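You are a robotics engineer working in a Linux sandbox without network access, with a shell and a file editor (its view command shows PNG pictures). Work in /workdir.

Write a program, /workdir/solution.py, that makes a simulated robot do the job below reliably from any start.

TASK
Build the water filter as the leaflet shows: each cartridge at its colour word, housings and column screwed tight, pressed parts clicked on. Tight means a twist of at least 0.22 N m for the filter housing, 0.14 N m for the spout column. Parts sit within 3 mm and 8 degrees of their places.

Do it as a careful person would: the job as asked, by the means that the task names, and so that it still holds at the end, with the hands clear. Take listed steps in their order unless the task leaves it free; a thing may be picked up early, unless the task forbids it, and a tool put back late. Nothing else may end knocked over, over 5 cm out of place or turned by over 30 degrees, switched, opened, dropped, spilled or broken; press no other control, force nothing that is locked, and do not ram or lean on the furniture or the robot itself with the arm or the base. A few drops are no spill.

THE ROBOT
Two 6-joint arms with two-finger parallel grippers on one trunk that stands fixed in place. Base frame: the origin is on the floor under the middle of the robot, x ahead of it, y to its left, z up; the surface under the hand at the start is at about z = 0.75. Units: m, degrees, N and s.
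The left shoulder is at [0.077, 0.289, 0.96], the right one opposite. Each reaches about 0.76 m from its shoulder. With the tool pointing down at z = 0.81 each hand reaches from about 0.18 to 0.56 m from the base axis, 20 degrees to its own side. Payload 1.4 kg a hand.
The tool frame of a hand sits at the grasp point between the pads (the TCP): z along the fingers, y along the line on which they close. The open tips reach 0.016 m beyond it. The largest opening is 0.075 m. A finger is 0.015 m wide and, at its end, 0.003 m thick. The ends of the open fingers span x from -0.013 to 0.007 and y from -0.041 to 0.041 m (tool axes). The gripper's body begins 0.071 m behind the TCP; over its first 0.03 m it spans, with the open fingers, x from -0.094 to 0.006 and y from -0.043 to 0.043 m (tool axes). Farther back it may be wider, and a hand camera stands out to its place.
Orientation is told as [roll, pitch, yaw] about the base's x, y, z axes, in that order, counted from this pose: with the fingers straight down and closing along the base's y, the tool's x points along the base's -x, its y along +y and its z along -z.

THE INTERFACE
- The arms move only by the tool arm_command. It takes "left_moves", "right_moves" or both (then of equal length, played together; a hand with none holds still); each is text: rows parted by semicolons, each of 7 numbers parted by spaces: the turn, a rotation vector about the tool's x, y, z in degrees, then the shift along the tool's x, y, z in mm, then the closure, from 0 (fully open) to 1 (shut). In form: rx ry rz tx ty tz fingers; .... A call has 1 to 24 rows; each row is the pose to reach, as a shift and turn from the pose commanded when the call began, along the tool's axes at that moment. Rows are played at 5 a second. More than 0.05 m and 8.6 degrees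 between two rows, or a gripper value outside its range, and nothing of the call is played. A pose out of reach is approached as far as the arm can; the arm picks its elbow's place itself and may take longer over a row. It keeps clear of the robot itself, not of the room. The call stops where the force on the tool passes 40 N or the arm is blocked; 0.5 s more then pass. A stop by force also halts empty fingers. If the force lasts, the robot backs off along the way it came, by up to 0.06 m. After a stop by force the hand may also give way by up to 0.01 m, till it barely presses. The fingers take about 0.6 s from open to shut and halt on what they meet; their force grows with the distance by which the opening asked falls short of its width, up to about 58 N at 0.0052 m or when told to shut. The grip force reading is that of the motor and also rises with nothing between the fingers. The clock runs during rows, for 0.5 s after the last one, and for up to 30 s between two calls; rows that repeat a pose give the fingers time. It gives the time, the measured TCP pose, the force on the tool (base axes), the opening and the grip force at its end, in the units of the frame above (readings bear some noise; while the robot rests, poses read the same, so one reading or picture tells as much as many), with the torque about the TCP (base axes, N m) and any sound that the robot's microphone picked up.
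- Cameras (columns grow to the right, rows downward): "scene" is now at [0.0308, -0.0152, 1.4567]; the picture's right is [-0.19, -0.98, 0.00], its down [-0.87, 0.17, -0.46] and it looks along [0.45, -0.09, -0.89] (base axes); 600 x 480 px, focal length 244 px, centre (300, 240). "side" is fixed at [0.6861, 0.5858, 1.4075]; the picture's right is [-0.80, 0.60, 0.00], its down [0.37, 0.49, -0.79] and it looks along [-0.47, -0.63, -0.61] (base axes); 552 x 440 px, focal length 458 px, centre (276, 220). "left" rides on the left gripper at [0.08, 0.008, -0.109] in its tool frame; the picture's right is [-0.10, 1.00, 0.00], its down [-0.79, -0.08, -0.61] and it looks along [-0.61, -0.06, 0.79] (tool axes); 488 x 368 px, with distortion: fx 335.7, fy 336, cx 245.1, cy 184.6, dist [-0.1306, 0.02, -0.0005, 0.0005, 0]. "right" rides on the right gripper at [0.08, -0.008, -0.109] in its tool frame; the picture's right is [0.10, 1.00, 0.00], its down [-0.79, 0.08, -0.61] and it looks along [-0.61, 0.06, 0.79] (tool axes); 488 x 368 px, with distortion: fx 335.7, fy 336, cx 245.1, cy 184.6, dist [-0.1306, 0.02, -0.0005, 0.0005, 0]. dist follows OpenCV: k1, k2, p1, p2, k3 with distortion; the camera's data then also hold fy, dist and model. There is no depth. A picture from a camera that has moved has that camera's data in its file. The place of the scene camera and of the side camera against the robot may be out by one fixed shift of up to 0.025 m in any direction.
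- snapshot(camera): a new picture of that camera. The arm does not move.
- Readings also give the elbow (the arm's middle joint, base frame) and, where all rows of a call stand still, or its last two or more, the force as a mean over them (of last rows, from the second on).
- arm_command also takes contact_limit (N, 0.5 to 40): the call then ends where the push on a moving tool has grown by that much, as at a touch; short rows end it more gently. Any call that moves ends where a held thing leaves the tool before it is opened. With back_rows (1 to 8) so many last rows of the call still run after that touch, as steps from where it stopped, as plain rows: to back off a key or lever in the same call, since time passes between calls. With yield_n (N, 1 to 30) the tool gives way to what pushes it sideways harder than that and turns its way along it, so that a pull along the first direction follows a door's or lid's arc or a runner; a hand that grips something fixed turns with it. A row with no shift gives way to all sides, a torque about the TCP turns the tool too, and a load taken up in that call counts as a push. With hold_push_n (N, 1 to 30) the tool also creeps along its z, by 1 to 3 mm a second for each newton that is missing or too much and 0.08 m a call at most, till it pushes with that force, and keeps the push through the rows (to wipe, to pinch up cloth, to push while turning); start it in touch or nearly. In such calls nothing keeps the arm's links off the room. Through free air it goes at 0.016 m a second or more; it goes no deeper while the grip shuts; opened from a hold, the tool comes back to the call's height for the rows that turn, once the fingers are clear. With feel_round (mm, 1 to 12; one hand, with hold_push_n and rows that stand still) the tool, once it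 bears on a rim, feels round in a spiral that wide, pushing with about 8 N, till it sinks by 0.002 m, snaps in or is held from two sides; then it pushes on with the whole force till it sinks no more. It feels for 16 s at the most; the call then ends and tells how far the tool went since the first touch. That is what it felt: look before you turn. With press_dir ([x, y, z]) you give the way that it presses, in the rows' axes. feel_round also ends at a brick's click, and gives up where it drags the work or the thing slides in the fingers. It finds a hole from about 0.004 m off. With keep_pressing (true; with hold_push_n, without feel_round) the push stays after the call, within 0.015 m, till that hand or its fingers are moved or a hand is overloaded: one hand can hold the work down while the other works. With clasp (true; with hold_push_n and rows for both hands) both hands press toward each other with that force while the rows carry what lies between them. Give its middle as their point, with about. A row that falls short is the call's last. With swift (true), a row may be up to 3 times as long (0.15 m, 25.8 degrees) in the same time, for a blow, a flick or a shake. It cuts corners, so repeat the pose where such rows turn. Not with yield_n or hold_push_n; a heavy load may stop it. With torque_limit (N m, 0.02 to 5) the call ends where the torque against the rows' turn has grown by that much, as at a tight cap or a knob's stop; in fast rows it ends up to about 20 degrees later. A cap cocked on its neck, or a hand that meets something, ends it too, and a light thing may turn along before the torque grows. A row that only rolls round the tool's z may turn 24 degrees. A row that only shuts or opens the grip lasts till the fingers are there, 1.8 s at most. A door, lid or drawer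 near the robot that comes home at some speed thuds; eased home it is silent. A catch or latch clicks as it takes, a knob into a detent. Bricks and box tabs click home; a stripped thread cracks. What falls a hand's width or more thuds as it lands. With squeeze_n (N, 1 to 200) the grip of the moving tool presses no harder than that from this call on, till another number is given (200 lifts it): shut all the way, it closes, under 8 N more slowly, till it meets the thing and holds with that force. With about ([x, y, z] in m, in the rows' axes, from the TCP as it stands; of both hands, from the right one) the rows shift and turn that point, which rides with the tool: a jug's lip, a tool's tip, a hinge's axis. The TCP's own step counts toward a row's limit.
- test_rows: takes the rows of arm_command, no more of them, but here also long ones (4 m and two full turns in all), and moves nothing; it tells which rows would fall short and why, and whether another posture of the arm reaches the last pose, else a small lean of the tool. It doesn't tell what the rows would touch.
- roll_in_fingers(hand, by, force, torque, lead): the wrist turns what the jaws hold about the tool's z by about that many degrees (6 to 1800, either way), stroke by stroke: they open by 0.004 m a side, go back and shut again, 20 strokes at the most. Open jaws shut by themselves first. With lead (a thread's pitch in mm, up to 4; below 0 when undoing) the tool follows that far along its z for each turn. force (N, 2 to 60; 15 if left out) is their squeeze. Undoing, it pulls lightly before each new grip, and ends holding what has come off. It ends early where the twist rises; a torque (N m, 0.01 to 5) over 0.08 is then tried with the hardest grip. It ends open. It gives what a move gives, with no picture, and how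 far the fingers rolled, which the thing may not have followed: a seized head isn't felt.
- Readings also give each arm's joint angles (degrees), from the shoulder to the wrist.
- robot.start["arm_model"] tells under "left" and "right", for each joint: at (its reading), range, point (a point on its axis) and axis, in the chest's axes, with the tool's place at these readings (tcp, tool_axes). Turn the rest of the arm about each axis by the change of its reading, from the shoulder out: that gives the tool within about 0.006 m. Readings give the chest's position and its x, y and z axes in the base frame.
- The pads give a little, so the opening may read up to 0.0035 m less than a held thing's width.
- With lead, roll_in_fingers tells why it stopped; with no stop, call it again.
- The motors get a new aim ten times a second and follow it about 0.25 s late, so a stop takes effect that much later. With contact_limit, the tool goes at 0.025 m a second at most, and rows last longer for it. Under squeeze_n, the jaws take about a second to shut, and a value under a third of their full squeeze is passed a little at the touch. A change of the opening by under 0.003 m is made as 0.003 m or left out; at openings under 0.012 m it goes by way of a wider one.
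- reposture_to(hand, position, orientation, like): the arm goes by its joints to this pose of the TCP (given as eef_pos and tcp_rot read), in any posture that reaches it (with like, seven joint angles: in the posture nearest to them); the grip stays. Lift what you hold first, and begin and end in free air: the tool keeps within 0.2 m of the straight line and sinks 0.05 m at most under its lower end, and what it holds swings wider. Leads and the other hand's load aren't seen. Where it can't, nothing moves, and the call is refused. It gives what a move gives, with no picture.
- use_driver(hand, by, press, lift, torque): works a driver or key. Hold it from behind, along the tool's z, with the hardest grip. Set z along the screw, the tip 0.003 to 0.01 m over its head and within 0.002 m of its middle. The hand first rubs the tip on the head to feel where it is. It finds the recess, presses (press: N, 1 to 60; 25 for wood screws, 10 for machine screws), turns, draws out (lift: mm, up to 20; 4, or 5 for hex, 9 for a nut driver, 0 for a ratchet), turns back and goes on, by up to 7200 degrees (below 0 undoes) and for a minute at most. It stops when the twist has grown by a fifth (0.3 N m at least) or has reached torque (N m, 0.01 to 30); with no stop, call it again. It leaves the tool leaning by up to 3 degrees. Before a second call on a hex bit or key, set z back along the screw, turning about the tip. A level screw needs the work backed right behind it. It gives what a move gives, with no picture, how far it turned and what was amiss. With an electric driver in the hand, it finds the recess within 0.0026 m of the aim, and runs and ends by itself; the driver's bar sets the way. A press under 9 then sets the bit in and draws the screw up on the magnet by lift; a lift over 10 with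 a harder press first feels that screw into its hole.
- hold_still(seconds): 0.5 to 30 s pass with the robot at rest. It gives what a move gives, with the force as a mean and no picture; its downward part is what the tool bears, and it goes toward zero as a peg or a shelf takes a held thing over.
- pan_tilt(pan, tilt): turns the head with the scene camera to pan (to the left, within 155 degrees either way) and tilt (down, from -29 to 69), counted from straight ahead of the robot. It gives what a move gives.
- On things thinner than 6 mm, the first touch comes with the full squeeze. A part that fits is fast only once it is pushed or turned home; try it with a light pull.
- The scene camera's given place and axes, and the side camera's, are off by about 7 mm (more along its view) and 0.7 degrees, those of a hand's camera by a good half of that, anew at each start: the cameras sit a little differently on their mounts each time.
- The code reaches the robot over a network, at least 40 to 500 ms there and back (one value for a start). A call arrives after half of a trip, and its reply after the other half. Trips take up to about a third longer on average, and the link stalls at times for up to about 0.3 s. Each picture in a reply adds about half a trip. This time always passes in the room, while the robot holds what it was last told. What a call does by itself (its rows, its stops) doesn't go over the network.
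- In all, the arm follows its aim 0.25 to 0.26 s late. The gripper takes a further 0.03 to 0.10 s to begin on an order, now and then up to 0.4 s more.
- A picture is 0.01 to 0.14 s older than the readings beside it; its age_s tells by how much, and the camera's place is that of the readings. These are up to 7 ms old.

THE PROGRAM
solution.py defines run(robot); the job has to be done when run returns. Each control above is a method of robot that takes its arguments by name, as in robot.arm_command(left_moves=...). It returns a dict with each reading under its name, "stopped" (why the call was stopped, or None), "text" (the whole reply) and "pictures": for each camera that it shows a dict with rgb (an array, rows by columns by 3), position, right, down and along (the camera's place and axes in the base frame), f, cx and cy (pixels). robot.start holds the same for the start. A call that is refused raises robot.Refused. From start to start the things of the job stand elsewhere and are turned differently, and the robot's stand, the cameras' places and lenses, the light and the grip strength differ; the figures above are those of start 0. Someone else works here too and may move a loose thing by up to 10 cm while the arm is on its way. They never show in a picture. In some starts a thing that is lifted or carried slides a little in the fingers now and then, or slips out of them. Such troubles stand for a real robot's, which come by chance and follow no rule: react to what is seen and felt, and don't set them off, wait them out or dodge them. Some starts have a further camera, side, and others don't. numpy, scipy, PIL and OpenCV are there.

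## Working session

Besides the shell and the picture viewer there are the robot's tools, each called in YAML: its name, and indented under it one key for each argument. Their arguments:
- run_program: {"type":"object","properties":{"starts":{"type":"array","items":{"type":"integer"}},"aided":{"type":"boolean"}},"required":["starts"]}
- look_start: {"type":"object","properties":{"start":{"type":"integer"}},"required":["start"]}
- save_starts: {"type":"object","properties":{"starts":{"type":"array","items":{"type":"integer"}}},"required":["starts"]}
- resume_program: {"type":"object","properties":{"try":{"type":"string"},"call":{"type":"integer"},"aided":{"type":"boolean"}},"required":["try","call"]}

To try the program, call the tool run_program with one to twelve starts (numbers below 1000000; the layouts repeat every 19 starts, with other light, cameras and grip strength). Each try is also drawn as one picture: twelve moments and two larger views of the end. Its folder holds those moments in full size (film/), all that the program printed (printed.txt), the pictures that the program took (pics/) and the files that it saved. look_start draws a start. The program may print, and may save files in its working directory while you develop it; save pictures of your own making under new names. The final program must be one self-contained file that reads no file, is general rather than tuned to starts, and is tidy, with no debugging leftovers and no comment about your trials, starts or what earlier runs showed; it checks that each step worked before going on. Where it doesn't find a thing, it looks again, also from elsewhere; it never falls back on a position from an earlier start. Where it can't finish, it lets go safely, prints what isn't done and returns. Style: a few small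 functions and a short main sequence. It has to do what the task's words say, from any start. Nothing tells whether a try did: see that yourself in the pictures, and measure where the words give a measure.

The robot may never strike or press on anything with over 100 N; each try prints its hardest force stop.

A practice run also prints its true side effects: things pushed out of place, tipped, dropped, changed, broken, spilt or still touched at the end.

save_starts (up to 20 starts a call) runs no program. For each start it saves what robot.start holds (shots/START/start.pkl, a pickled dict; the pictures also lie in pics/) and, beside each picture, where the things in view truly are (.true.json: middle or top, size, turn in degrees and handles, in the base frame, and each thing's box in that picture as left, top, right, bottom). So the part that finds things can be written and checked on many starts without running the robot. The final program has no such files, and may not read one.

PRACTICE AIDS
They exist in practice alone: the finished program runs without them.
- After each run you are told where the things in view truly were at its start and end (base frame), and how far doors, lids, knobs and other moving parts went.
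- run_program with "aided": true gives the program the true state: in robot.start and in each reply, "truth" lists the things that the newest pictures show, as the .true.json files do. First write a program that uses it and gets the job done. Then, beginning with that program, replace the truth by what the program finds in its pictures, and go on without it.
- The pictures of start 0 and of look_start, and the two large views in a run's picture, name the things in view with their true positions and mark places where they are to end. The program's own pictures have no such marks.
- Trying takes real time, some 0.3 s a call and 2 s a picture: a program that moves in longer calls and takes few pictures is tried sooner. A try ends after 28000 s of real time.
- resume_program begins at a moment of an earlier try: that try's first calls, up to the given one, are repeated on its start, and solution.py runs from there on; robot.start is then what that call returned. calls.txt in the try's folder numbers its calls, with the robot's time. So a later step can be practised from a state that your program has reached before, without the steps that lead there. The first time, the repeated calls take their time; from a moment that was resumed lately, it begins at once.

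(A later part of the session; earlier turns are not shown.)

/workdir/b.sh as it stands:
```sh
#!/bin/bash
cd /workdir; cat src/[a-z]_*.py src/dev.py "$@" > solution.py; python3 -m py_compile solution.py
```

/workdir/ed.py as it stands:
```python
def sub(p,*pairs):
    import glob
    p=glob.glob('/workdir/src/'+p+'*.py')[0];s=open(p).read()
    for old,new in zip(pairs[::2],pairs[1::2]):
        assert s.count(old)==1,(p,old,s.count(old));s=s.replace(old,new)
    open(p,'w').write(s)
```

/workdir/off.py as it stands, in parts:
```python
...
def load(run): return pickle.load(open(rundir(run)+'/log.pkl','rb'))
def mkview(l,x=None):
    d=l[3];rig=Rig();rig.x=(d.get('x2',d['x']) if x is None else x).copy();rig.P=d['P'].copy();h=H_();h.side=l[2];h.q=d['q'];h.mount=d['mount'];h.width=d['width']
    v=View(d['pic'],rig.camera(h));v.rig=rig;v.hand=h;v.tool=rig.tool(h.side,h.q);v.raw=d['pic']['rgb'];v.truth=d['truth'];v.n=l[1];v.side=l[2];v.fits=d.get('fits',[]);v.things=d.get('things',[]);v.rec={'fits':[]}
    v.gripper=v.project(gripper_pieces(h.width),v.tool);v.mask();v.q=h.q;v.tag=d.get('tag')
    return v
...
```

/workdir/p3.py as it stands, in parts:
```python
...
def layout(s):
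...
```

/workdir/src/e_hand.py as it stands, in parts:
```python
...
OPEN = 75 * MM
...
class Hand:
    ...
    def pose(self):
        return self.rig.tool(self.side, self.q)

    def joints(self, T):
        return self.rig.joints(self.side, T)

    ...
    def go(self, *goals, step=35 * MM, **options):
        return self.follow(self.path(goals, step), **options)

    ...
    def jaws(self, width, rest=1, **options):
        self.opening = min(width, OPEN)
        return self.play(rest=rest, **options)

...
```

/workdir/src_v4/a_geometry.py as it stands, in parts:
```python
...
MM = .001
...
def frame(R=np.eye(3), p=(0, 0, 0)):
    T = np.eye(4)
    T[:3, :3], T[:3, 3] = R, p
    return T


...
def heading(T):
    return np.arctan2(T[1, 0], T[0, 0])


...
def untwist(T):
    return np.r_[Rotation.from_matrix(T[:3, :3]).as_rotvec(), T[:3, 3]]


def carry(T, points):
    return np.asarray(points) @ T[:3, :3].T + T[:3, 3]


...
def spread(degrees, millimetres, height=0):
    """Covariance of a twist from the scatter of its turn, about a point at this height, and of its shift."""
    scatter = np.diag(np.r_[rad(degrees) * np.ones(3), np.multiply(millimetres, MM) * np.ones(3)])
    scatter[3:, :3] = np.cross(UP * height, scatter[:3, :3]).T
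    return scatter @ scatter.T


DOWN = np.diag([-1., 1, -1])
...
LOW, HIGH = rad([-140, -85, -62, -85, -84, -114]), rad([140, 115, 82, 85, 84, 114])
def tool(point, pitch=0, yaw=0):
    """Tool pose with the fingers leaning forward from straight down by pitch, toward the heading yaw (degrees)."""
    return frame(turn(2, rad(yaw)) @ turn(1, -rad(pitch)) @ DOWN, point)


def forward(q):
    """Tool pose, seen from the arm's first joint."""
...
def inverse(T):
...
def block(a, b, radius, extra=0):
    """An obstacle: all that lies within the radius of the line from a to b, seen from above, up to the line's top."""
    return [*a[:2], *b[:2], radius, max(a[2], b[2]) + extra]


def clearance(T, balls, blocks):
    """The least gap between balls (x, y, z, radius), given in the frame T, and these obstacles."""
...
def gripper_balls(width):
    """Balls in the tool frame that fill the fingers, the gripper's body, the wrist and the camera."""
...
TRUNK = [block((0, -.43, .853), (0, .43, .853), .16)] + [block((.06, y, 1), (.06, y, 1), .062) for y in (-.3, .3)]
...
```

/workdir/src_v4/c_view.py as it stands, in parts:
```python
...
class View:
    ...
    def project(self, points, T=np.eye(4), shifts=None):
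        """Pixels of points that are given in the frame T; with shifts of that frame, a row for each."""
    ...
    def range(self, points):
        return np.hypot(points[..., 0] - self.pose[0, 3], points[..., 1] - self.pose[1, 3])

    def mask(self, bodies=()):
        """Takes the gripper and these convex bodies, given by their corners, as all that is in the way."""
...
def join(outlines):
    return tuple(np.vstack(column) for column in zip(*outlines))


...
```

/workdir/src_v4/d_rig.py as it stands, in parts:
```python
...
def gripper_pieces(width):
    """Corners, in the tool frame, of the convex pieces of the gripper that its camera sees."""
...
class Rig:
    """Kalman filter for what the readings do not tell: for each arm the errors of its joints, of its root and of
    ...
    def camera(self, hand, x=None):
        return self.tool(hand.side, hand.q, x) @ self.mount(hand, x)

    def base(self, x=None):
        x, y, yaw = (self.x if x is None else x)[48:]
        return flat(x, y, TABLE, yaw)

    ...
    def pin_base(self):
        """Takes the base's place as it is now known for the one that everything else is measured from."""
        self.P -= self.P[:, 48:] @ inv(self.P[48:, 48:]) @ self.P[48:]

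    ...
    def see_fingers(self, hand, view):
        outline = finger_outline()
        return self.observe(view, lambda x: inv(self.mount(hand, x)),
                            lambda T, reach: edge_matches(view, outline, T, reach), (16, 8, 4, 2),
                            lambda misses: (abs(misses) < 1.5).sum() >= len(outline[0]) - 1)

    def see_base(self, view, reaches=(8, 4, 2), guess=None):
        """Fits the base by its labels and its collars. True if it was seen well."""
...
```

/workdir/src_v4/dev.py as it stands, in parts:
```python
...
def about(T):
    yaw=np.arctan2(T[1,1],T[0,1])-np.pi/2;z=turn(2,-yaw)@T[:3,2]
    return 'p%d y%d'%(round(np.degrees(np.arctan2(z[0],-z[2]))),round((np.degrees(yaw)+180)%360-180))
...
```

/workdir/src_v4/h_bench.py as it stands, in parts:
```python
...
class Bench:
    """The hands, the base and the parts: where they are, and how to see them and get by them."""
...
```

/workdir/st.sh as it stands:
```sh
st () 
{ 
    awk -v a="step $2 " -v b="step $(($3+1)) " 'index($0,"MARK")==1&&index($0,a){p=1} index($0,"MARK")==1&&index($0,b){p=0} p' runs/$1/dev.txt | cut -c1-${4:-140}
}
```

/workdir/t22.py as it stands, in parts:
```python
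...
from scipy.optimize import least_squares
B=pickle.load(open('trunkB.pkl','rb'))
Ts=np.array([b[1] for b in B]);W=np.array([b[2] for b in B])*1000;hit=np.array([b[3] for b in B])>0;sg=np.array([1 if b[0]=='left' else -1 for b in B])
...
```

```bash
cd /workdir && cat > t23.py <<'EOF'
from off import *
import collections
B=pickle.load(open('trunkB.pkl','rb'))
def report(G,TR):
  rows=collections.defaultdict(list)
  for side,T,w,hit in B:
    c=np.array([[clearance(T,g[None],[b]) for b in TR] for g in G]);i,j=np.unravel_index(c.argmin(),c.shape)
    p=carry(T,G[i,:3]);part='cam' if G[i,0]>.07 else 'stalk' if G[i,0]>.015 else 'wrist' if G[i,3]>.03 else 'body' if G[i,3]>.012 else 'finger' if G[i,2]>-.03 else 'fbase'
    where='cyl' if j else 'top' if p[0]<.158 else 'front' if p[2]<.856 else 'edge'
    rows[part,where,hit].append((c.min()*1000,*(G[i,:3]*1000),*(p*1000)))
  for k in sorted(rows):
    a=np.array(rows[k]);print(k,len(a),np.percentile(a[:,0],[0,10,50,90,100]).round(0),a[a[:,0].argmin()].round(),a[a[:,0].argmax()].round())
G=gripper_balls(OPEN).copy();G[-2:,3]=.010;G[-2:,0]=.092;G[-2:,1]=0
report(G,[block((0,-.43,.857),(0,.43,.857),.158)]+[block((.053,y,1.014),(.053,y,1.014),.062) for y in(-.296,.296)])
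EOF
python3 t23.py
```

```text
('body', 'cyl', 0) 4 [-11. -10.  -5.   4.   8.] [ -11.   -6.  -34. -110.  110. -327.  963.] [   8.   -6.   34. -110.  134. -297. 1025.]
('body', 'cyl', 1) 9 [-23. -18.  -8.   3.   5.] [ -23.   -6.   34. -110.  106. -290.  970.] [   5.   -6.  -34. -110.  126. -330. 1011.]
('body', 'edge', 1) 1 [10. 10. 10. 10. 10.] [  10.  -82.  -34. -110.  181.   18.  860.] [  10.  -82.  -34. -110.  181.   18.  860.]
('body', 'front', 1) 1 [10. 10. 10. 10. 10.] [  10.  -82.  -34. -110.  182.  -33.  853.] [  10.  -82.  -34. -110.  182.  -33.  853.]
('cam', 'cyl', 0) 25 [-11.   0.   6.  23.  27.] [ -11.   92.    0. -121.  105. -328.  995.] [  27.   92.    0. -121.   98. -384.  966.]
('cam', 'cyl', 1) 32 [-15.  -7.   0.  11.  19.] [ -15.   92.    0. -121.  109.  288.  993.] [  19.   92.    0. -121.   63.  268. 1043.]
('cam', 'edge', 0) 5 [0. 1. 4. 7. 8.] [   0.   92.    0. -121.  159. -417.  867.] [   8.   92.    0. -121.  174.  -19.  866.]
('cam', 'edge', 1) 18 [-4. -2.  2. 10. 11.] [  -4.   92.    0. -121.  163. -168.  861.] [  11.   92.    0. -121.  179.  253.  860.]
('cam', 'front', 0) 6 [ 1.  3. 11. 16. 16.] [   1.   92.    0. -121.  169.  171.  820.] [  16.   92.    0. -121.  184.  199.  818.]
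('cam', 'front', 1) 21 [-3. -2.  1.  9. 16.] [  -3.   92.    0. -121.  165.   42.  816.] [  16.   92.    0. -121.  184. -225.  831.]
('cam', 'top', 0) 9 [-10.  -1.   6.   7.   8.] [ -10.   92.    0. -121.  137. -501.  857.] [   8.   92.    0. -121.  129. -106.  875.]
('cam', 'top', 1) 24 [-27.  -4.  -0.   3.   7.] [ -27.   92.    0. -121.  123.  494.  840.] [   7.   92.    0. -121.  103.  190.  874.]
('fbase', 'cyl', 1) 11 [-4.  3. 11. 15. 19.] [ -4.   2.  47. -62.  94. 349. 980.] [  19.    2.   47.  -52.  134. -337.  953.]
('fbase', 'edge', 1) 51 [ 0.  4.  7. 10. 12.] [  0.   4.  45. -40. 165. 128. 858.] [ 12. -44. -47. -52. 179. -37. 860.]
('fbase', 'front', 1) 37 [ 1.  5.  9. 12. 13.] [   1.    2.  -47.  -52.  168. -163.  852.] [ 13. -88. -46. -61. 180. -63. 852.]
('fbase', 'top', 1) 2 [-1. -1.  2.  4.  4.] [ -1. -88. -46. -61. 147.   4. 865.] [  4. -88. -46. -61. 126.  30. 870.]
('finger', 'edge', 0) 1 [2. 2. 2. 2. 2.] [  2.   5. -40.   0. 161. -94. 861.] [  2.   5. -40.   0. 161. -94. 861.]
('finger', 'edge', 1) 77 [-1.  2.  4.  9. 11.] [  -1.   -5.   39.   14.  158. -260.  857.] [ 11. -32. -43. -28. 174. 142. 857.]
('finger', 'front', 0) 5 [5. 5. 5. 6. 6.] [   5.    5.  -39.   14.  164. -416.  831.] [  6.   5. -39.  14. 166. 325. 831.]
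('finger', 'front', 1) 38 [1. 2. 4. 6. 9.] [  1.   5.  39.  14. 161. -33. 847.] [   9.    5.  -39.   14.  168. -400.  826.]
('finger', 'top', 0) 1 [1. 1. 1. 1. 1.] [  1.   5.  40.   0. 155. 455. 860.] [  1.   5.  40.   0. 155. 455. 860.]
('finger', 'top', 1) 66 [-5. -2. -0.  2. 14.] [  -5.    5.  -39.   14.  154. -260.  774.] [ 14.   5.  39.  14. 146. 335. 872.]
```

```bash
cd /workdir && python3 - <<'EOF'
from p3 import *
for s in range(19):
    b=layout(s);t=sorted(b.things,key=lambda t:t.pose()[0,3])[:3];print(s,[(x.kind,(x.pose()[:2,3]*1000).round().astype(int).tolist()) for x in t if x.pose()[0,3]<.26],end='; ')
EOF
cat > x2.py <<'EOF'

def run(robot):
    b=Bench(robot);rng=np.random.default_rng(1);out=[]
    h=b.hands[1];b.hands[0].go(b.hands[0].parking)
    for w in (.04,.075,.022):
      h.jaws(w,3);n=0
      while n<150:
        p=np.array([rng.uniform(.13,.2),rng.uniform(.1,.42)*h.outward,rng.uniform(.765,.79)])
        pitch,yaw=rng.uniform(-32,12),rng.uniform(-160,160)
        poses=[tool(p+np.array([1.,0,0])*d,pitch,yaw) for d in np.linspace(.069,0,24)]
        Q=np.array([inverse(inv(h.root)@T) for T in poses])
        if not np.all((Q>LOW)&(Q<HIGH)): continue
        c=[clearance(T,gripper_balls(w),TRUNK) for T in poses]
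        if c[0]<.02 or c[-1]>.0: continue
        back=inv(h.root@forward(h.aim));rows=[]
        for T in poses:
            x=untwist(back@T);rows.append(' '.join(f'{v:.3f}' for v in (*np.degrees(x[:3]),*x[3:]/MM,1-w/OPEN)))
        try: r=robot.test_rows(**{h.side+'_moves':'; '.join(rows)})
        except robot.Refused as e: r={'text':'REFUSED '+str(e)}
        out.append((h.side,poses,w,r['text']));n+=1
    pickle.dump(out,open('trunk.pkl','wb'))
EOF
./b.sh x2.py
```

```text
0 [('cap', [205, 295]), ('cap', [205, 205]), ('cap', [205, 115])]; 1 []; 2 []; 3 []; 4 []; 5 [('cap', [201, 218]), ('cap', [205, 308]), ('strainer', [205, -185])]; 6 []; 7 []; 8 []; 9 []; 10 []; 11 [('cap', [171, 165]), ('cap', [173, 255]), ('cap', [175, 344])]; 12 []; 13 []; 14 []; 15 [('strainer', [223, -234]), ('knob', [227, -368]), ('elbow', [238, -299])]; 16 []; 17 []; 18 []; 
```

run_program:
  starts: [106]
  aided: true

```text
start 106: the program ran to its end; ended at 88 s after 454 calls; force stops 0; side effects: none; picture: runs/027_start106/film.png
truly, at the start (base frame, m): filter base middle [0.35, -0.04, 0.776], turned -90.0 degrees; housing seal middle [0.425, -0.246, 0.764], turned -168.0 degrees; sediment cartridge middle [0.268, 0.252, 0.808], turned -91.0 degrees; cartridge cap middle [0.175, 0.344, 0.761], turned -91.0 degrees; housing seal middle [0.405, -0.335, 0.763], turned -90.0 degrees; carbon cartridge middle [0.266, 0.162, 0.808], turned -91.0 degrees; cartridge cap middle [0.173, 0.255, 0.761], turned -91.0 degrees; housing seal middle [0.438, -0.418, 0.764], turned 46.0 degrees; mineral cartridge middle [0.27, 0.342, 0.808], turned -91.0 degrees; cartridge cap middle [0.171, 0.165, 0.761], turned -91.0 degrees; inlet strainer middle [0.205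, -0.235, 0.764], turned -90.0 degrees; flow limiter middle [0.3, -0.235, 0.764], turned -90.0 degrees; filter housing middle [0.487, 0.331, 0.816], turned -117.0 degrees; filter housing middle [0.368, 0.25, 0.82], turned -91.0 degrees; filter housing middle [0.366, 0.16, 0.82], turned -91.0 degrees; inlet elbow middle [0.213, -0.3, 0.772], turned -90.0 degrees
truly, at the end (base frame, m): filter base middle [0.35, -0.04, 0.776], turned -90.0 degrees; housing seal middle [0.425, -0.246, 0.764], turned -168.0 degrees; sediment cartridge middle [0.268, 0.252, 0.808], turned -91.0 degrees; cartridge cap middle [0.175, 0.344, 0.761], turned -91.0 degrees; housing seal middle [0.405, -0.335, 0.763], turned -90.0 degrees; carbon cartridge middle [0.266, 0.162, 0.808], turned -91.0 degrees; cartridge cap middle [0.173, 0.255, 0.761], turned -91.0 degrees; housing seal middle [0.438, -0.418, 0.764], turned 46.0 degrees; mineral cartridge middle [0.27, 0.342, 0.808], turned -91.0 degrees; cartridge cap middle [0.171, 0.165, 0.761], turned -91.0 degrees; inlet strainer middle [0.205, -0.235, 0.764], turned -90.0 degrees; flow limiter middle [0.3, -0.235, 0.764], turned -90.0 degrees; filter housing middle [0.487, 0.331, 0.816], turned -117.0 degrees; filter housing middle [0.368, 0.25, 0.82], turned -91.0 degrees; filter housing middle [0.366, 0.16, 0.82], turned -91.0 degrees; inlet elbow middle [0.213, -0.3, 0.772], turned -90.0 degrees
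```

```bash
cd /workdir && cat > t24.py <<'EOF'
from off import *
import re,collections
D=pickle.load(open('runs/027_start106/trunk.pkl','rb'));B=[];why=collections.Counter()
for side,poses,w,t in D:
    m=re.search(r'\(row (\d+): ([^;]*); short by ([\d.]+)',t)
    why[w,m and m[2],m and int(m[1])==1]+=1
    if m and 'body' in m[2] and int(m[1])>1: k=int(m[1])-1;B.append((side,frame(poses[k][:3,:3],(poses[k][:3,3]+poses[k-1][:3,3])/2),w,1))
    elif not m and 'REF' not in t: B.append((side,poses[-1],w,0))
print(why);pickle.dump(B,open('trunkC.pkl','wb'))
TR=[block((0,-.43,.857),(0,.43,.857),.158)]+[block((.053,y,1.014),(.053,y,1.014),.062) for y in(-.296,.296)]
rows=collections.defaultdict(list)
for side,T,w,hit in B:
    G=gripper_balls(w).copy();G[-2:,3]=.010;G[-2:,0]=.092;G[-2:,1]=0
    c=np.array([[clearance(T,g[None],[b]) for b in TR] for g in G]);i,j=np.unravel_index(c.argmin(),c.shape)
    p=carry(T,G[i,:3]);part='cam' if G[i,0]>.07 else 'stalk' if G[i,0]>.015 else 'wrist' if G[i,3]>.03 else 'body' if G[i,3]>.012 else 'finger' if G[i,2]>-.03 else 'fbase'
    where='cyl' if j else 'slab'
    rows[w,part,where,hit].append((c.min()*1000,*(G[i,:3]*1000),*(p*1000)))
for k in sorted(rows):
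    a=np.array(rows[k]);print(k,len(a),np.percentile(a[:,0],[0,10,50,90,100]).round(0),a[a[:,0].argmin()].round(),a[a[:,0].argmax()].round())
for side,T,w,hit in sorted([b for b in B if b[2]==.04 and abs(heading(b[1]@frame(DOWN)))<.8],key=lambda b:b[1][0,3])[:14]: print(about(T),(carry(T,[0,0,.01])*1000).round(),hit)
EOF
python3 t24.py
```

```text
Counter({(0.04, "the arm would meet the robot's body", False): 143, (0.022, "the arm would meet the robot's body", False): 142, (0.075, "the arm would meet the robot's body", False): 140, (0.075, None, None): 10, (0.022, None, None): 8, (0.04, None, None): 7})
(0.022, 'body', 'slab', 0) 2 [-1. -1. -1. -0. -0.] [ -1.  -6. -34. -79. 171. 268. 851.] [ -0.  -6.  34. -79. 170. 457. 835.]
(0.022, 'body', 'slab', 1) 107 [-9. -5. -1.  3.  5.] [ -9.  -6. -34. -79. 163. 356. 855.] [  5.  -6. -34. -79. 177. 342. 857.]
(0.022, 'cam', 'cyl', 0) 2 [-4. -3.  2.  7.  8.] [  -4.   92.    0. -121.  121.  293.  903.] [   8.   92.    0. -121.  133.  294.  922.]
(0.022, 'cam', 'cyl', 1) 2 [1. 1. 1. 2. 2.] [   1.   92.    0. -121.  107.  345.  911.] [   2.   92.    0. -121.  124.  317.  927.]
(0.022, 'fbase', 'slab', 1) 6 [-1. -0.  1.  2.  3.] [ -1.   2. -20. -52. 166. 124. 819.] [  3.   2.  20. -52. 170. 145. 835.]
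(0.022, 'finger', 'slab', 0) 4 [-2. -2. -1.  5.  7.] [ -2.   5.  13.  14. 158. 189. 777.] [  7.   5.  13.  14. 166. 373. 769.]
(0.022, 'finger', 'slab', 1) 27 [-10.  -7.  -3.   3.   5.] [-10.   5.  13.  14. 150. 324. 764.] [  5.   5.  13.  14. 165. 309. 774.]
(0.04, 'body', 'slab', 1) 81 [-6.  0.  4.  7.  9.] [ -6. -82.  34. -79. 155. 489. 846.] [  9. -82. -34. -79. 177. 217. 870.]
(0.04, 'cam', 'cyl', 0) 1 [14. 14. 14. 14. 14.] [  14.   92.    0. -121.  129.  257.  901.] [  14.   92.    0. -121.  129.  257.  901.]
(0.04, 'cam', 'cyl', 1) 5 [-14. -13.  -8.  -5.  -3.] [ -14.   92.    0. -121.  111.  291.  912.] [  -3.   92.    0. -121.  118.  275.  901.]
(0.04, 'fbase', 'slab', 1) 21 [-4.  1.  6.  8.  9.] [ -4.   2.  30. -52. 163. 441. 833.] [  9.   2. -30. -52. 177. 175. 830.]
(0.04, 'finger', 'slab', 0) 6 [-4. -3. -1.  1.  2.] [ -4.   5. -22.  14. 155. 217. 758.] [  2.   5. -22.  14. 161. 332. 760.]
(0.04, 'finger', 'slab', 1) 36 [-13. -10.  -3.   5.   8.] [-13.   5.  22.  14. 146. 277. 760.] [  8.   5. -22.  14. 167. 266. 768.]
(0.075, 'cam', 'cyl', 0) 4 [-12. -10.  -2.  10.  14.] [ -12.   92.    0. -121.  106.  269.  899.] [  14.   92.    0. -121.   97.  370.  891.]
(0.075, 'cam', 'cyl', 1) 3 [-17. -15.  -9.  -0.   2.] [ -17.   92.    0. -121.   96.  261.  906.] [   2.   92.    0. -121.  126.  290.  929.]
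(0.075, 'fbase', 'slab', 1) 105 [ 0.  5.  9. 11. 13.] [  0.   2.  47. -62. 168. 249. 841.] [ 13. -88. -46. -61. 180.  59. 819.]
(0.075, 'finger', 'slab', 0) 6 [-31. -25. -15.   1.   1.] [-31.   5.  39.  14. 128. 442. 775.] [  1.   5.  39.  14. 161. 263. 759.]
(0.075, 'finger', 'slab', 1) 32 [-14. -11.  -3.   3.   6.] [-14.   5. -39.  14. 145. 261. 758.] [  6.   5.  39.  14. 166. 399. 771.]
p-26 y2 [153. 256. 761.] 1
p-21 y-2 [155. 301. 761.] 1
p-24 y-1 [155. 259. 764.] 1
p-27 y-1 [158. 176. 776.] 1
p-26 y-9 [159. 170. 764.] 1
p-24 y-11 [161. 183. 764.] 1
p-32 y4 [159. 315. 773.] 1
p-16 y5 [164. 405. 772.] 1
p-16 y-13 [164. 275. 761.] 1
p-22 y-10 [163. 337. 770.] 1
p-18 y-12 [164. 241. 763.] 1
p-17 y11 [164. 363. 770.] 1
p-13 y11 [165. 378. 759.] 1
p-14 y-5 [165. 384. 774.] 0
```

```bash
cd /workdir && cat > t25.py <<'EOF'
from off import *
TN={'housing':'filter housing','orange cartridge':'mineral','black cartridge':'carbon','white cartridge':'sediment','cap':'cartridge cap','limiter':'limiter','strainer':'strainer'}
for run in sys.argv[1:]:
    L=load(run);tr={}
    m=[l for l in L if l[0]=='mark'][0]
    for l in L:
        if l[0]=='snap' and l[1]<m[1]:
            for t in l[3]['truth']: tr[t['name'],tuple(t['centre'])]=t
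    x=m[2]['x'];b=[t for t in tr.values() if t['name']=='filter base'][0]
    print(run,'base err',((x[48:50]-b['centre'][:2])*1000).round(1),'L',np.degrees(x[:6]).round(1),np.degrees(x[6:9]).round(1),(x[9:12]*1000).round(1),'R',np.degrees(x[24:30]).round(1),np.degrees(x[30:33]).round(1),(x[33:36]*1000).round(1))
    o=[]
    for k,_,T,_ in m[2]['things']:
        c=[t for t in tr.values() if k in TN and TN[k] in t['name']]
        if c: t=min(c,key=lambda t:norm(t['centre'][:2]-T[:2,3]));o.append('%s%s'%(k[:3],((T[:2,3]-t['centre'][:2])*1000).round().astype(int)))
    print('    ',' '.join(o))
EOF
python3 t25.py 025_start{97,100,102,106,107,111}; sed -n 140,175p runs/025_start106/dev.txt | cut -c1-170
```

```text
025_start97 base err [-8.2  3.7] L [ 0.3  0.5 -0.3  3.1 -0.2  1.8] [ 0.2 -0.1  0.1] [ 2.1  1.2 -1.1] R [ 0.4  0.4  0.8 -0.6  0.1  1. ] [-0.1 -0.2  0.2] [-2.1 -1.2  4.1]
     hou[-11   7] hou[-13   8] hou[-7  5] ora[-12   6] bla[-9  3] whi[-9  6] cap[-10   6] cap[-10   6] cap[-10   5] lim[-6  4] str[-4  1]
025_start100 base err [ 3.4 -9. ] L [-0.3  1.1  0.5 -3.7 -1.6  0.8] [ 0.2 -1.2 -0.1] [-3.3  1.3  2.2] R [-1.   0.3  0.3  0.8  1.2  1. ] [-0.6 -0.7 -0.3] [ 3.3 -1.3 -1.4]
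     hou[11 -5] hou[11 -3] hou[10 -6] ora[11 -2] bla[ 8 -5] whi[10 -2] cap[11 -1] cap[ 6 -4] cap[12 -1] lim[ 1 -6] str[-1 -3]
025_start102 base err [-7.   3.9] L [-0.3  0.6  0.5  1.   2.8 -0.4] [ 0.3 -0.5 -0.1] [-0.1 -2.6  2.9] R [ 0.3  1.1  0.6  0.1 -0.8 -0.9] [ 0.1 -0.9  0.1] [0.1 2.6 2.6]
     hou[-6  5] hou[-3  6] hou[-9  8] ora[-9  4] bla[-7  3] whi[-6  3] cap[-7  4] cap[-8  7] cap[-8  5] lim[-5  4] str[-6  1]
025_start106 base err [-20.5  -3.1] L [-0.4  0.2  0.1  2.5 -0.7 -1.8] [ 0.3 -0.4 -0.2] [-4.   3.7 -1.5] R [-0.2  0.1  0.2  5.5 -0.2  2.9] [-0.5 -0.4 -0.1] [ 4.  -3.7 -6.1]
     hou[-16  -3] hou[-15  -3] hou[-14  -2] ora[-15  -2] bla[-17  -2] whi[-16  -2] cap[-14  -5] cap[-13   3] cap[-18  -5] lim[-18  -4] str[-18   2]
025_start107 base err [-0.6  8.4] L [ 1.   1.2  0.4  0.6 -1.4  3.6] [ 0.2 -0.9  0.3] [3.2 1.5 2.9] R [ 0.5  0.6 -0.1 -2.7  0.8  0.7] [-0.3 -0.4  0.2] [-3.2 -1.5  0.9]
     hou[-5 10] hou[1 9] hou[0 8] ora[-1  9] bla[2 9] whi[-1 10] cap[-2  9] cap[1 7] cap[0 6] lim[8 5] str[8 5]
025_start111 base err [-12.5  -4.5] L [-1.1  1.4 -0.3 -0.8  0.9  2.4] [ 0.3 -0.9 -0.4] [-5.2  1.7  3. ] R [-0.8  0.6  0.   5.1 -0.2  5.9] [-0.5 -0.5 -0.3] [ 5.3 -1.7 -2.7]
     hou[3 2] hou[-4 -8] hou[ 3 -5] ora[ 1 -1] bla[ 1 -3] whi[ 0 -3] cap[-3 -2] cap[-3  2] cap[-3 -2] lim[-13  -4] str[-14  -1]
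    lowered [-0.  -0.1 -0.   1.2  0.5  0.3]
    pushed [-0.   0.  -0.1  0.5 -0.6 -1.1]
    base True [ 0.1 -0.5  1.1]
    #225 fit white car  q 0.64 seen 1.00 [0.1 0.1 0. ] [-0.  -0.7 -1.1] z 778.9
MARK 225 t=457 step 7 cap cpu 54
  MISHAP no hand can get at the cap
  found cap 0.24 [152. 162. 754.] 0
  MISHAP no hand can get at the cap
  found cap 0.15 [156. 160. 754.] 0
  plan cap [156. 160. 754.] 14.6 left RELAY p-10 y5 p-10 y-66 level 4
   #251 503s   {'left hand out of reach, approached as far as the arm can': "row 9 (row 9: the arm would meet the robot's body; short by 0.018 m and 1.0 degrees)"}
    #252 fit cap  q 0.00 seen 0.00 [0. 0. 0.] [0. 0. 0.] z 753.7
    #254 fit cap  q 0.61 seen 1.00 [-0.  0. -0.] [-1.3  4.   0.3] z 754.0
   #255 514s   {'left hand out of reach, approached as far as the arm can': "row 21 (row 21: the arm would meet the robot's body; short by 0.022 m and 1.0 degrees)"}
   #256 515s   {'left hand out of reach, approached as far as the arm can': "row 1 (row 1: the arm would meet the robot's body; short by 0.006 m and 0.0 degrees)"}
   #257 516s   {'left hand out of reach, approached as far as the arm can': "row 1 (row 1: the arm would meet the robot's body; short by 0.007 m and 1.0 degrees)"}
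   #258 516s   {'left hand out of reach, approached as far as the arm can': "row 1 (row 1: the arm would meet the robot's body; short by 0.026 m and 0.0 degrees)"}
    #259 fit cap  q 0.00 seen 0.00 [0. 0. 0.] [0. 0. 0.] z 753.7
   at grasp [  -0.7    0.6   -0.    20.     1.8 -102.8]
   width 0.0 of 23.6
  MISHAP the fingers missed the cap
  plan cap [155. 164. 754.] 18.9 left RELAY p-10 y5 p-10 y-66 level 4
   #268 528s   {'left hand out of reach, approached as far as the arm can': "row 2 (row 2: the arm would meet the robot's body; short by 0.018 m and 1.0 degrees)"}
    #269 fit cap  q 0.00 seen 0.00 [0. 0. 0.] [0. 0. 0.] z 753.7
    #271 fit cap  q 0.57 seen 1.00 [-0.  0.  0.] [-0.  -0.2  0.1] z 753.8
   #272 539s   {'left hand out of reach, approached as far as the arm can': "row 21 (row 21: the arm would meet the robot's body; short by 0.02 m and 1.0 degrees)"}
   #273 540s   {'left hand out of reach, approached as far as the arm can': "row 1 (row 1: the arm would meet the robot's body; short by 0.008 m and 0.0 degrees)"}
   #274 540s   {'left hand out of reach, approached as far as the arm can': "row 1 (row 1: the arm would meet the robot's body; short by 0.006 m and 1.0 degrees)"}
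   #275 541s   {'left hand out of reach, approached as far as the arm can': "row 1 (row 1: the arm would meet the robot's body; short by 0.026 m and 0.0 degrees)"}
    #276 fit cap  q 0.00 seen 0.00 [0. 0. 0.] [0. 0. 0.] z 753.7
   at grasp [  -0.6    0.6    0.2   19.7    2.2 -103.1]
   width 0.0 of 23.6
  MISHAP the fingers missed the cap
  plan cap [155. 164. 754.] 23.2 left RELAY p-10 y5 p-10 y-66 level 4
   #285 553s   {'left hand out of reach, approached as far as the arm can': "row 2 (row 2: the arm would meet the robot's body; short by 0.02 m and 1.0 degrees)"}
    #286 fit cap  q 0.00 seen 0.00 [ 0.  0. -0.] [0. 0. 0.] z 753.7
```

```bash
cd /workdir && cat > t26.py <<'EOF'
from off import *
def prior(rig,root,tie):
    for s in Rig.ARM.values(): 
        for k in range(9,12): rig.P[s.start+k,s.start+k]=(root*MM)**2
    if tie:
      for side in Rig.ARM:
        q=rig.joints(side,tool((.35,.15*np.sign(Rig.ROOT[side][1,3]),.87),10))
        H=np.array([(rig.tool(side,q,d*1e-6)-rig.tool(side,q))[:3,3]/1e-6 for d in np.eye(51)]).T
        rig.P-=rig.P@H.T@inv(H@rig.P@H.T+np.eye(3)*(tie*MM)**2)@H@rig.P
for run in sys.argv[1:]:
    L=load(run);m=[l for l in L if l[0]=='mark'];S=[l for l in L if l[0]=='snap'];b=[t for l in S for t in l[3]['truth'] if t['name']=='filter base'][0]
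    for root,tie in (5,0),(5,4),(10,4),(15,3):
        rig=Rig();prior(rig,root,tie);al=set();got=set();E=[];E2=[]
        for i,l in enumerate(S):
            if l[1]>m[0][1]: break
            v=mkview(l);h=v.hand
            if h.side not in al and h.width>.0745:
                v.pose=rig.camera(h)
                if rig.see_fingers(h,v): al.add(h.side)
            old=mkview(S[i+1]);guess=rig.camera(h)@inv(old.rig.camera(h))@old.rig.base()
            v.pose=rig.camera(h);v.gripper=v.project(gripper_pieces(h.width),rig.tool(h.side,h.q));v.mask()
            if np.allclose(S[i+1][3]['x'][48:],l[3]['x'][48:],atol=1e-9,rtol=0): continue
            if not rig.found: rig.x[48:]=old.rig.x[48:]
            pre=inv(rig.tool(h.side,h.q))@rig.base()
            ok=rig.see_base(v,(12,5,3,2),guess) if h.side not in got else rig.see_base(v,(10,4,2))
            if ok and h.side in got: E.append(norm((pre@inv(inv(rig.tool(h.side,h.q))@rig.base()))[:3,3])*1000)
            if ok: got.add(h.side)
        x=rig.x
        print(run[4:],root,tie,'base err',((x[48:50]-b['centre'][:2])*1000).round(1),'n',len(E),'pred %.2f'%np.mean(E),'L',np.degrees(x[:6]).round(1),(x[9:12]*1000).round(),'R',np.degrees(x[24:30]).round(1),(x[33:36]*1000).round())
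EOF
(python3 t26.py 025_start{97,100,102} > v/o1.txt 2>&1 &); python3 t26.py 025_start{106,107,111}; sleep 3; cat v/o1.txt
```

```text
start106 5 0 base err [-20.2  -3.8] n 20 pred 2.03 L [-0.4  0.3  0.3  2.3 -0.8 -1.2] [-4.  4. -2.] R [-0.4  0.2  0.9  4.8 -0.3  2.4] [ 4. -4. -6.]
start106 5 4 base err [-10.1   1. ] n 20 pred 2.32 L [-0.2  0.3  0.1  2.5 -0.8 -1.4] [ 5.  7. -3.] R [-0.2  0.2  0.6  5.1 -0.3  2.6] [15. -0. -7.]
start106 10 4 base err [-5.9  2.5] n 20 pred 2.32 L [-0.1  0.3 -0.   2.6 -0.8 -1.4] [ 8.  8. -4.] R [-0.   0.2  0.6  5.1 -0.3  2.5] [20.  0. -7.]
start106 15 3 base err [-4.4  3.1] n 20 pred 2.55 L [-0.1  0.3 -0.1  2.7 -0.8 -1.5] [ 9.  8. -4.] R [ 0.   0.2  0.5  5.2 -0.3  2.6] [22.  0. -7.]
start107 5 0 base err [-0.6  7.6] n 22 pred 1.30 L [ 0.9  1.2  0.2  0.8 -1.4  3.8] [3. 2. 1.] R [ 0.4  0.6  0.1 -2.9  0.8  0.5] [-3. -2.  1.]
start107 5 4 base err [-2.2 -0.1] n 22 pred 1.20 L [ 0.5  1.2  0.2  0.8 -1.4  3.8] [ 5. -2.  1.] R [-0.   0.6  0.2 -2.9  0.8  0.5] [-7. -5.  1.]
start107 10 4 base err [-2.9 -2.2] n 22 pred 1.15 L [ 0.3  1.2  0.3  0.7 -1.4  3.8] [ 5. -3.  2.] R [-0.2  0.6  0.2 -2.9  0.8  0.5] [-9. -6.  1.]
start107 15 3 base err [-3.2 -2.9] n 22 pred 1.17 L [ 0.3  1.2  0.3  0.7 -1.4  3.8] [ 6. -3.  2.] R [-0.3  0.6  0.2 -2.9  0.8  0.5] [-10.  -6.   1.]
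start111 5 0 base err [-12.1  -4.9] n 21 pred 1.56 L [-1.2  1.5 -0.4 -0.7  0.9  2.5] [-5.  3.  0.] R [-1.   0.9  0.4  4.7 -0.2  5.3] [ 5. -3. -5.]
start111 5 4 base err [-6.9  3. ] n 21 pred 1.51 L [-0.7  1.5 -0.4 -0.7  0.9  2.4] [-4.  6.  1.] R [-0.5  0.9  0.2  4.8 -0.2  5.4] [13.  1. -5.]
start111 10 4 base err [-4.6  5.7] n 21 pred 1.59 L [-0.3  1.6 -0.4 -0.8  0.9  2.4] [-5.  6.  1.] R [-0.1  0.9  0.2  4.9 -0.2  5.4] [18.  1. -5.]
start111 15 3 base err [-3.7  6.6] n 21 pred 1.81 L [-0.1  1.5 -0.4 -0.8  0.9  2.3] [-6.  5.  1.] R [ 0.1  0.9  0.2  4.9 -0.2  5.4] [20. -0. -5.]
start97 5 0 base err [-7.9  2.7] n 18 pred 1.36 L [ 0.3  0.6 -0.1  2.9 -0.2  1.6] [ 2.  2. -1.] R [ 0.4  0.4  0.7 -0.6  0.1  0.7] [-2. -2.  4.]
start97 5 4 base err [-4.3 -1.6] n 18 pred 1.48 L [ 0.1  0.6 -0.2  3.  -0.2  1.6] [ 8. -1. -1.] R [ 0.1  0.5  0.7 -0.5  0.1  0.7] [ 0. -4.  4.]
start97 10 4 base err [-3.1 -3.1] n 18 pred 1.53 L [-0.1  0.5 -0.2  3.  -0.2  1.6] [11. -1. -0.] R [ 0.   0.4  0.8 -0.7  0.1  0.7] [ 1. -4.  5.]
start97 15 3 base err [-2.5 -3.5] n 18 pred 1.60 L [-0.1  0.5 -0.2  3.  -0.2  1.5] [12. -1. -0.] R [-0.   0.5  0.8 -0.7  0.1  0.8] [ 1. -3.  5.]
start100 5 0 base err [ 3.1 -9.5] n 21 pred 1.32 L [-0.4  1.1  0.4 -3.5 -1.6  1.1] [-3.  1.  2.] R [-1.1  0.3  0.3  0.7  1.1  0.9] [ 3. -1. -2.]
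start100 5 4 base err [ 1.5 -3. ] n 21 pred 1.25 L [-0.1  1.   0.4 -3.6 -1.6  1.2] [-7.  5.  2.] R [-0.7  0.3  0.3  0.8  1.1  0.9] [ 4.  3. -2.]
start100 10 4 base err [ 0.8 -1.1] n 21 pred 1.28 L [ 0.1  1.1  0.4 -3.6 -1.6  1.2] [-9.  6.  2.] R [-0.6  0.3  0.3  0.8  1.1  0.9] [ 4.  4. -2.]
start100 15 3 base err [ 0.5 -0.5] n 21 pred 1.26 L [ 0.1  1.1  0.4 -3.6 -1.6  1.2] [-10.   6.   2.] R [-0.5  0.3  0.3  0.8  1.1  0.9] [ 4.  4. -2.]
start102 5 0 base err [-6.8  2.9] n 18 pred 1.23 L [-0.4  0.6  0.6  0.8  2.7 -0.6] [-0. -1.  2.] R [ 0.2  1.1  0.7 -0.  -0.7 -1.3] [0. 1. 2.]
start102 5 4 base err [-4.8  1. ] n 18 pred 1.31 L [-0.5  0.6  0.5  1.   2.7 -0.6] [ 3. -2.  2.] R [ 0.1  1.1  0.7  0.  -0.7 -1.2] [2. 1. 2.]
start102 10 4 base err [-3.6  0.7] n 18 pred 1.35 L [-0.4  0.6  0.6  0.8  2.8 -0.5] [ 4. -3.  3.] R [ 0.1  1.1  0.7 -0.1 -0.7 -1.2] [3. 0. 2.]
start102 15 3 base err [-3.2  0.7] n 18 pred 1.35 L [-0.4  0.6  0.6  1.   2.8 -0.5] [ 4. -4.  3.] R [ 0.1  1.1  0.7 -0.1 -0.7 -1.2] [3. 1. 2.]
```

```bash
cd /workdir && python3 - <<'EOF'
from ed import sub
sub('d_','''np.diag(spread(.6, 5)), np.diag(spread(.5, (4, 3, 5))), self.PLAY]''','''np.diag(spread(.6, 8)), np.diag(spread(.5, (4, 3, 5))), self.PLAY]''',
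'''        self.found = False
''','''        self.found = False
        for side in self.ARM:
            q = self.joints(side, tool((.35, self.ROOT[side][1, 3] / 2, .87), 10))
            self.pin(lambda x: self.tool(side, q, x)[:3, 3], 4 * MM)
''',
'''    def pin_base(self):
        """Takes the base's place as it is now known for the one that everything else is measured from."""
        self.P -= self.P[:, 48:] @ inv(self.P[48:, 48:]) @ self.P[48:]
''','''    def pin(self, figures, scatter=0):
        """Takes it as known, within this scatter, that these figures of the state have the values they now have."""
        H = np.array([(figures(self.x + d * 1e-6) - figures(self.x)) / 1e-6 for d in np.eye(len(self.x))]).T
        self.P -= self.P @ H.T @ inv(H @ self.P @ H.T + np.eye(len(H)) * scatter ** 2) @ H @ self.P
''')
sub('h_','self.rig.pin_base()','self.rig.pin(lambda x: x[48:])')
EOF
cat > t27.py <<'EOF'
from off import *
from scipy.optimize import minimize
B=[(s,T,.075,h) for s,T,w,h in pickle.load(open('trunkB.pkl','rb'))]+pickle.load(open('trunkC.pkl','rb'))
hit=np.array([b[3] for b in B])>0
def ev(x0,z0,cx,cr,ye,tip,cam,fb):
    TR=[block((0,-ye*MM,z0*MM),(0,ye*MM,z0*MM),x0*MM)]+[block((cx*MM,y,1.01),(cx*MM,y,1.01),cr*MM) for y in(-.296,.296)];c=[]
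    for s,T,w,h in B:
        G=gripper_balls(w).copy();G[:,3]+=np.interp(G[:,2],(-.065,-.05,.015),(0,fb*MM,tip*MM));G[-2:,3]+=cam*MM;c.append(clearance(T,G,TR)*1000)
    return np.array(c)
def rep(*p):
    c=ev(*p);print(p,'hit',np.percentile(c[hit],[0,5,25,50,75,95,99,100]).round(1),'C only',np.percentile(c[-450:][hit[-450:]],[0,5,50,95,100]).round(1),'free',np.percentile(c[~hit],[0,25,50]).round(1))
rep(160,853,60,62,430,0,0,0)
rep(160,857,52,60,400,0,-4,5)
rep(163,860,50,60,400,-3,-6,5)
rep(165,862,50,58,400,-6,-8,4)
rep(165,862,50,58,400,0,0,0)
rep(163,862,48,58,400,0,0,0)
EOF
python3 t27.py
```

```text
(160, 853, 60, 62, 430, 0, 0, 0) hit [-34.3 -12.9  -3.4   2.2   5.4   9.   11.1  15.4] C only [-33.6 -12.    0.4   8.4  11.2] free [-32.7 -12.8  -3.2]
(160, 857, 52, 60, 400, 0, -4, 5) hit [-26.5  -9.5  -3.1   0.1   2.5   5.9  11.9  19.4] C only [-20.9 -10.6  -0.6   4.6   9.9] free [-26.5  -3.6   0.6]
(163, 860, 50, 60, 400, -3, -6, 5) hit [-27.5 -10.2  -5.2  -1.9   0.4   4.8  13.5  21.4] C only [-17.2 -10.9  -3.4   1.7   6.9] free [-26.5  -3.7   0.4]
(165, 862, 50, 58, 400, -6, -8, 4) hit [-27.5 -10.8  -6.1  -2.7   0.1   4.4  16.6  23.4] C only [-15.6 -11.8  -4.5   0.6   6.2] free [-25.5  -2.8   0.7]
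(165, 862, 50, 58, 400, 0, 0, 0) hit [-35.5 -15.3  -7.9  -4.1  -0.5   4.1  12.6  25.9] C only [-21.2 -14.9  -4.7   3.5   6.2] free [-31.5  -9.1  -4.6]
(163, 862, 48, 58, 400, 0, 0, 0) hit [-33.5 -13.9  -6.4  -2.6   1.4   6.1  13.2  27.7] C only [-19.4 -13.2  -2.7   5.5   8.2] free [-29.5  -7.3  -3.5]
```

```bash
cd /workdir && ls runs/025_start100 runs/025_start100/film | head -40; . ./st.sh; st 025_start100 16 18 150 | grep -v "base True" | head -120
```

```text
runs/025_start100:
calls.txt
dev.txt
film
film.png
log.pkl
pics
printed.txt
solution.py

runs/025_start100/film:
00_0s.png
01_55s.png
02_105s.png
03_179s.png
04_288s.png
05_446s.png
06_691s.png
07_905s.png
08_1119s.png
09_1318s.png
10_1623s.png
11_1957s.png
MARK 691 t=1403 step 16 column cpu 148
  plan column [ 270. -256.  754.] 3.6 right direct p41 y57 p41 y92 level 34
    #693 fit column  q 0.52 seen 0.77 [ 0. -0.  0.] [-2.8  0.9  0.6] z 754.3
    #696 fit column  q 0.37 seen 1.00 [ 0.2  0.2 -0. ] [ 1.   2.3 -0.8] z 752.9
   at grasp [-0.3 -0.   0.5  1.6 -0.   0.6]
   width 29.1 of 30.0
   lag 0.5
    #701 fit column held q 0.34 seen 0.82 [ 0.4 -1.1  0. ] [-0.4 -0.3  0.7] z 810.7
    #701 fit column held q 0.42 seen 0.81 [ 0.3 -1.7  0.4] [-0.3 -0.6  1. ] z 811.0
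     peck tries 2 miss [-0.5 -0.5] depth 0.9
     peck tries 5 miss [ 0.  -0.5] depth 1.1
     peck tries 1 miss [ 0.7 -0.1] depth 1.2
     peck tries 1 miss [0.4 0. ] depth 1.2
     peck tries 1 miss [0.4 0. ] depth 1.0
     peck tries 3 miss [ 0.1 -0.5] depth 1.6
     peck tries 4 miss [ 0.5 -0.6] depth 1.0
  MISHAP the column did not go in
    #738 fit column held q 0.43 seen 0.81 [-0.1 -0.5 -0. ] [ 0.  -0.4  0.3] z 810.2
    #738 fit column held q 0.46 seen 0.67 [-0.   6.   5.4] [-12.   -6.   -0.8] z 809.0
     peck tries 4 miss [-0.3 -0.7] depth 1.1
     peck tries 2 miss [-1.1  0.5] depth 1.3
     peck tries 1 miss [-0.6  0.1] depth 1.3
     peck tries 2 miss [ 1.1 -0. ] depth 1.3
     peck tries 1 miss [-0.6 -0.7] depth 3.1
     peck tries 1 miss [-0.6 -0.5] depth 1.9
     peck tries 2 miss [-0.1  0.5] depth 1.1
  MISHAP the column did not go in
    #770 fit column held q 0.33 seen 0.82 [ 0.   0.7 -0. ] [ 0.3  0.6 -0.6] z 773.7
    #770 fit column held q 0.32 seen 0.82 [0.  1.2 5.2] [ 0.4  0.7 -0.8] z 773.5
   put down [-0.3 -0.   0.1  0.4 -1.7 -2. ]
  plan column [405. 202. 754.] 5.8 right direct p55 y56 p55 y77 level 34
    #778 fit column  q 0.56 seen 0.75 [0.1 0.  0. ] [-1.4 -1.  -1. ] z 752.7
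    #781 fit column  q 0.23 seen 1.00 [ 0. -0.  0.] [-0.3  1.6 -1.9] z 751.8
   at grasp [-0.1 -0.6 -0.  -2.7  1.2 -0.2]
   width 28.9 of 30.0
   lag 7.3
    #785 fit column held q 0.25 seen 0.86 [-0.2  0.8 -0. ] [ 0.3  2.  -1.7] z 807.9
    #785 fit column held q 0.28 seen 0.86 [-0.4  1.9 -5.3] [ 0.4  2.2 -2. ] z 807.7
     peck tries 3 miss [ 0.2 -0.3] depth 2.1
     peck tries 1 miss [0.6 0.1] depth 4.7
    thread height 4.1 lift 2.0
  strokes right p27 y122 90 level 42
    #802 fit column  q 0.53 seen 0.85 [-0.2 -0.1  0. ] [ 0.   0.  -1.5] z 784.5
    stroke False 0..89 turned 134 False [-0.21, -0.05, 0.06] [ 0.1 -2.2 -0.4] snap
    stroke False 0..89 turned 223 False [-0.02, -0.01, 0.08] [ 0.6 -2.8  0.8] snap
    stroke False 0..89 turned 312 False [-0.02, -0.05, 0.07] [ 0.3 -3.4  1. ] snap
    stroke False 0..89 turned 402 False [-0.21, -0.12, 0.06] [ 0.1 -3.4  1.1] snap
    stroke False 0..89 turned 491 False [-0.07, -0.06, 0.06] [ 0.2 -3.2 -0.4] snap
    stroke False 0..89 turned 580 False [-0.22, -0.16, 0.05] [-0.3 -2.9  0.1] snap
    stroke False 0..89 turned 670 False [-0.18, -0.11, 0.09] [-0.2 -3.2 -1. ] snap
    stroke False 0..90 turned 759 False [-0.21, -0.18, 0.04] [-0.4 -4.   0.3] snap
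    stroke False 0..89 turned 849 False [-0.19, -0.05, 0.08] [ 0.2 -3.1  0.3] snap
    stroke False 0..89 turned 938 False [-0.17, -0.06, 0.1] [-0.  -2.9 -0.6] snap
    stroke False 0..89 turned 1027 False [-0.2, -0.11, 0.06] [-0.2 -4.1  0.1] snap
    stroke False 0..38 turned 1065 True [0.02, 0.11, -0.12] [ 0.9 -4.   0.6] snap
      static 2 1.0 0.13 snap
      static 4 3.2 0.11 snap
      static 6 4.5 0.14 snap
      static 8 6.7 0.17 snap
      static 10 8.5 0.17 snap
      static 12 10.6 0.14 snap
      static 14 12.4 0.19 snap
      static 16 14.0 0.29 snap
      static 18 15.3 0.39 snap
      static 20 17.0 0.44 snap
    stroke True 30..47 turned 1082 True [-0.06, 0.22, 0.44] [ 0.  -3.1  0.6] snap
    base False [-0. -0.  0.]
    #855 fit column  q 0.51 seen 0.88 [ 0.1  0.  -0. ] [1.3 0.4 0.3] z 780.3
MARK 855 t=1688 step 17 knob cpu 153
  plan knob [ 210. -326.  754.] 4.8 right direct p-20 y5 p-20 y-62 level 5
    #857 fit knob  q 0.24 seen 1.00 [ 0.  -0.1  0. ] [-4.1  1.4  1.8] z 755.5
    #860 fit knob  q 0.22 seen 1.00 [0. 0. 0.] [0.2 0.4 2.5] z 756.2
   at grasp [-0.1  0.3 -0.2  1.1  0.   1.8]
   width 24.8 of 26.0
   lag -0.6
   #863 1705s   {'the right forearm leant on something, up to 9 N': ''}
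    #864 fit knob held q 0.18 seen 0.69 [ 0.1 -0.4 -0. ] [-1.8  0.7  1.4] z 806.9
    #864 fit knob held q 0.29 seen 0.78 [ 3.  -7.8  2.7] [ 2.2 -1.9  0.2] z 805.8
   #865 1706s   {'the right forearm leant on something, up to 6 N': ''}
    #866 fit knob held q 0.25 seen 0.72 [-0.  -0.1 -0. ] [-1.9  1.7  2.8] z 805.6
    #866 fit knob held q 0.36 seen 0.73 [ 2.  -0.8  1.2] [ 0.7  0.1 -0.7] z 802.1
   #867 1708s   {'the right forearm leant on something, up to 6 N': ''}
     peck tries 7 miss [-0.4 -0.6] depth -1.8
     peck tries 2 miss [-0.1  0.2] depth 5.2
    push 3 [0, 0] 1.4  [3.6, -0.2, 4.1] [-0.07, -0.06, -0.05]
    push 9 [0, 0] -1.1  [-0.4, -0.4, 10.5] [-0.06, -0.08, -0.02]
    push 14 [0, 0] -3.1  [3.0, 0.5, 17.4] [-0.08, -0.07, -0.02]
    push 20 [0, 0] -5.0  [-2.5, -1.0, 22.1] [-0.09, -0.12, 0.0]
    push 26 [0, 0] -7.4  [-0.8, -0.4, 27.1] [-0.02, -0.09, -0.01]
   #884 1738s  stopped in row 4 (right hand): the arm was blocked; the commanded pose is now the measured 
    push 30 [0, 0] 3.0  [1.4, 1.1, 0.0] [0.07, 0.01, 0.01]
   #885 1740s  stopped in row 7 (right hand): the arm was blocked; the commanded pose is now the measured 
    push 30 [0, 4] 1.8  [-2.0, 0.8, 0.3] [0.11, 0.0, 0.01]
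   #886 1742s   {'heard': 'snap'}
    push 30 [0, -4] -13.4 snap [1.2, 0.1, 31.0] [0.39, -0.14, 0.01]
    eased [ 1.3 -1.6  1.5 -0.1  2.3 -2.6]
    #891 fit knob  q 0.29 seen 1.00 [-0.  -0.6  0.5] [0.2 0.  1.2] z 781.2
MARK 891 t=1748 step 18 spout cpu 155
  plan spout [ 312. -397.  754.] 0.8 right direct p20 y-6 p20 y92 level 46
    #893 fit spout  q 0.57 seen 0.80 [0.  0.  4.7] [1.4 0.8 0.4] z 754.1
    #896 fit spout  q 0.56 seen 0.95 [0.1 0.1 0.3] [1.6 1.4 0.1] z 753.8
   at grasp [ 0.4  0.  -0.1  1.4 -1.7 -1.7]
   width 7.5 of 8.4
   lag -2.2
    #901 fit spout held q 0.55 seen 0.70 [-0.6  0.9 -0.4] [-0.4  1.  -1.1] z 863.6
    #901 fit spout held q 0.58 seen 0.70 [-0.4  3.  -0. ] [-0.3  0.3  0.4] z 865.1
    #901 fit column  q 0.44 seen 0.53 [-0.2  0.1  0. ] [ 0.2 -1.8 -0.4] z 779.6
     peck tries 3 miss [0.9 0.5] depth 4.6
    push 3 [0, 0] 8.2  [2.1, 0.3, 7.0] [0.05, 0.07, 0.01]
    push 7 [0, 0] 7.5  [-0.2, -0.1, 10.5] [0.04, 0.07, 0.0]
    push 10 [0, 0] 7.0  [0.5, -1.5, 13.3] [0.08, 0.07, 0.02]
    push 14 [0, 0] 6.2  [-0.7, -0.9, 17.1] [0.13, 0.09, 0.03]
    push 18 [0, 0] 5.7  [-1.2, -1.4, 19.9] [0.16, 0.09, 0.04]
    push 22 [0, 0] 3.5  [0.0, -0.7, 24.7] [0.18, 0.13, -0.01]
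    push 22 [0, 4] 2.7  [0.3, -0.1, 24.9] [0.23, 0.14, -0.05]
    push 22 [0, -4] 3.7  [-1.9, -2.1, 24.3] [0.12, 0.16, 0.03]
    push 22 [4, 0] 3.1  [-0.9, -0.1, 26.2] [0.19, 0.06, -0.01]
    push 22 [-4, 0] 4.8  [-3.2, -1.5, 23.4] [0.12, 0.03, -0.04]
    push 22 [0, 0] 3.2  [0.5, -0.1, 24.7] [0.2, 0.11, 0.02]
    eased [-0.1  0.1 -0.3 -0.2  0.2  8.7]
```

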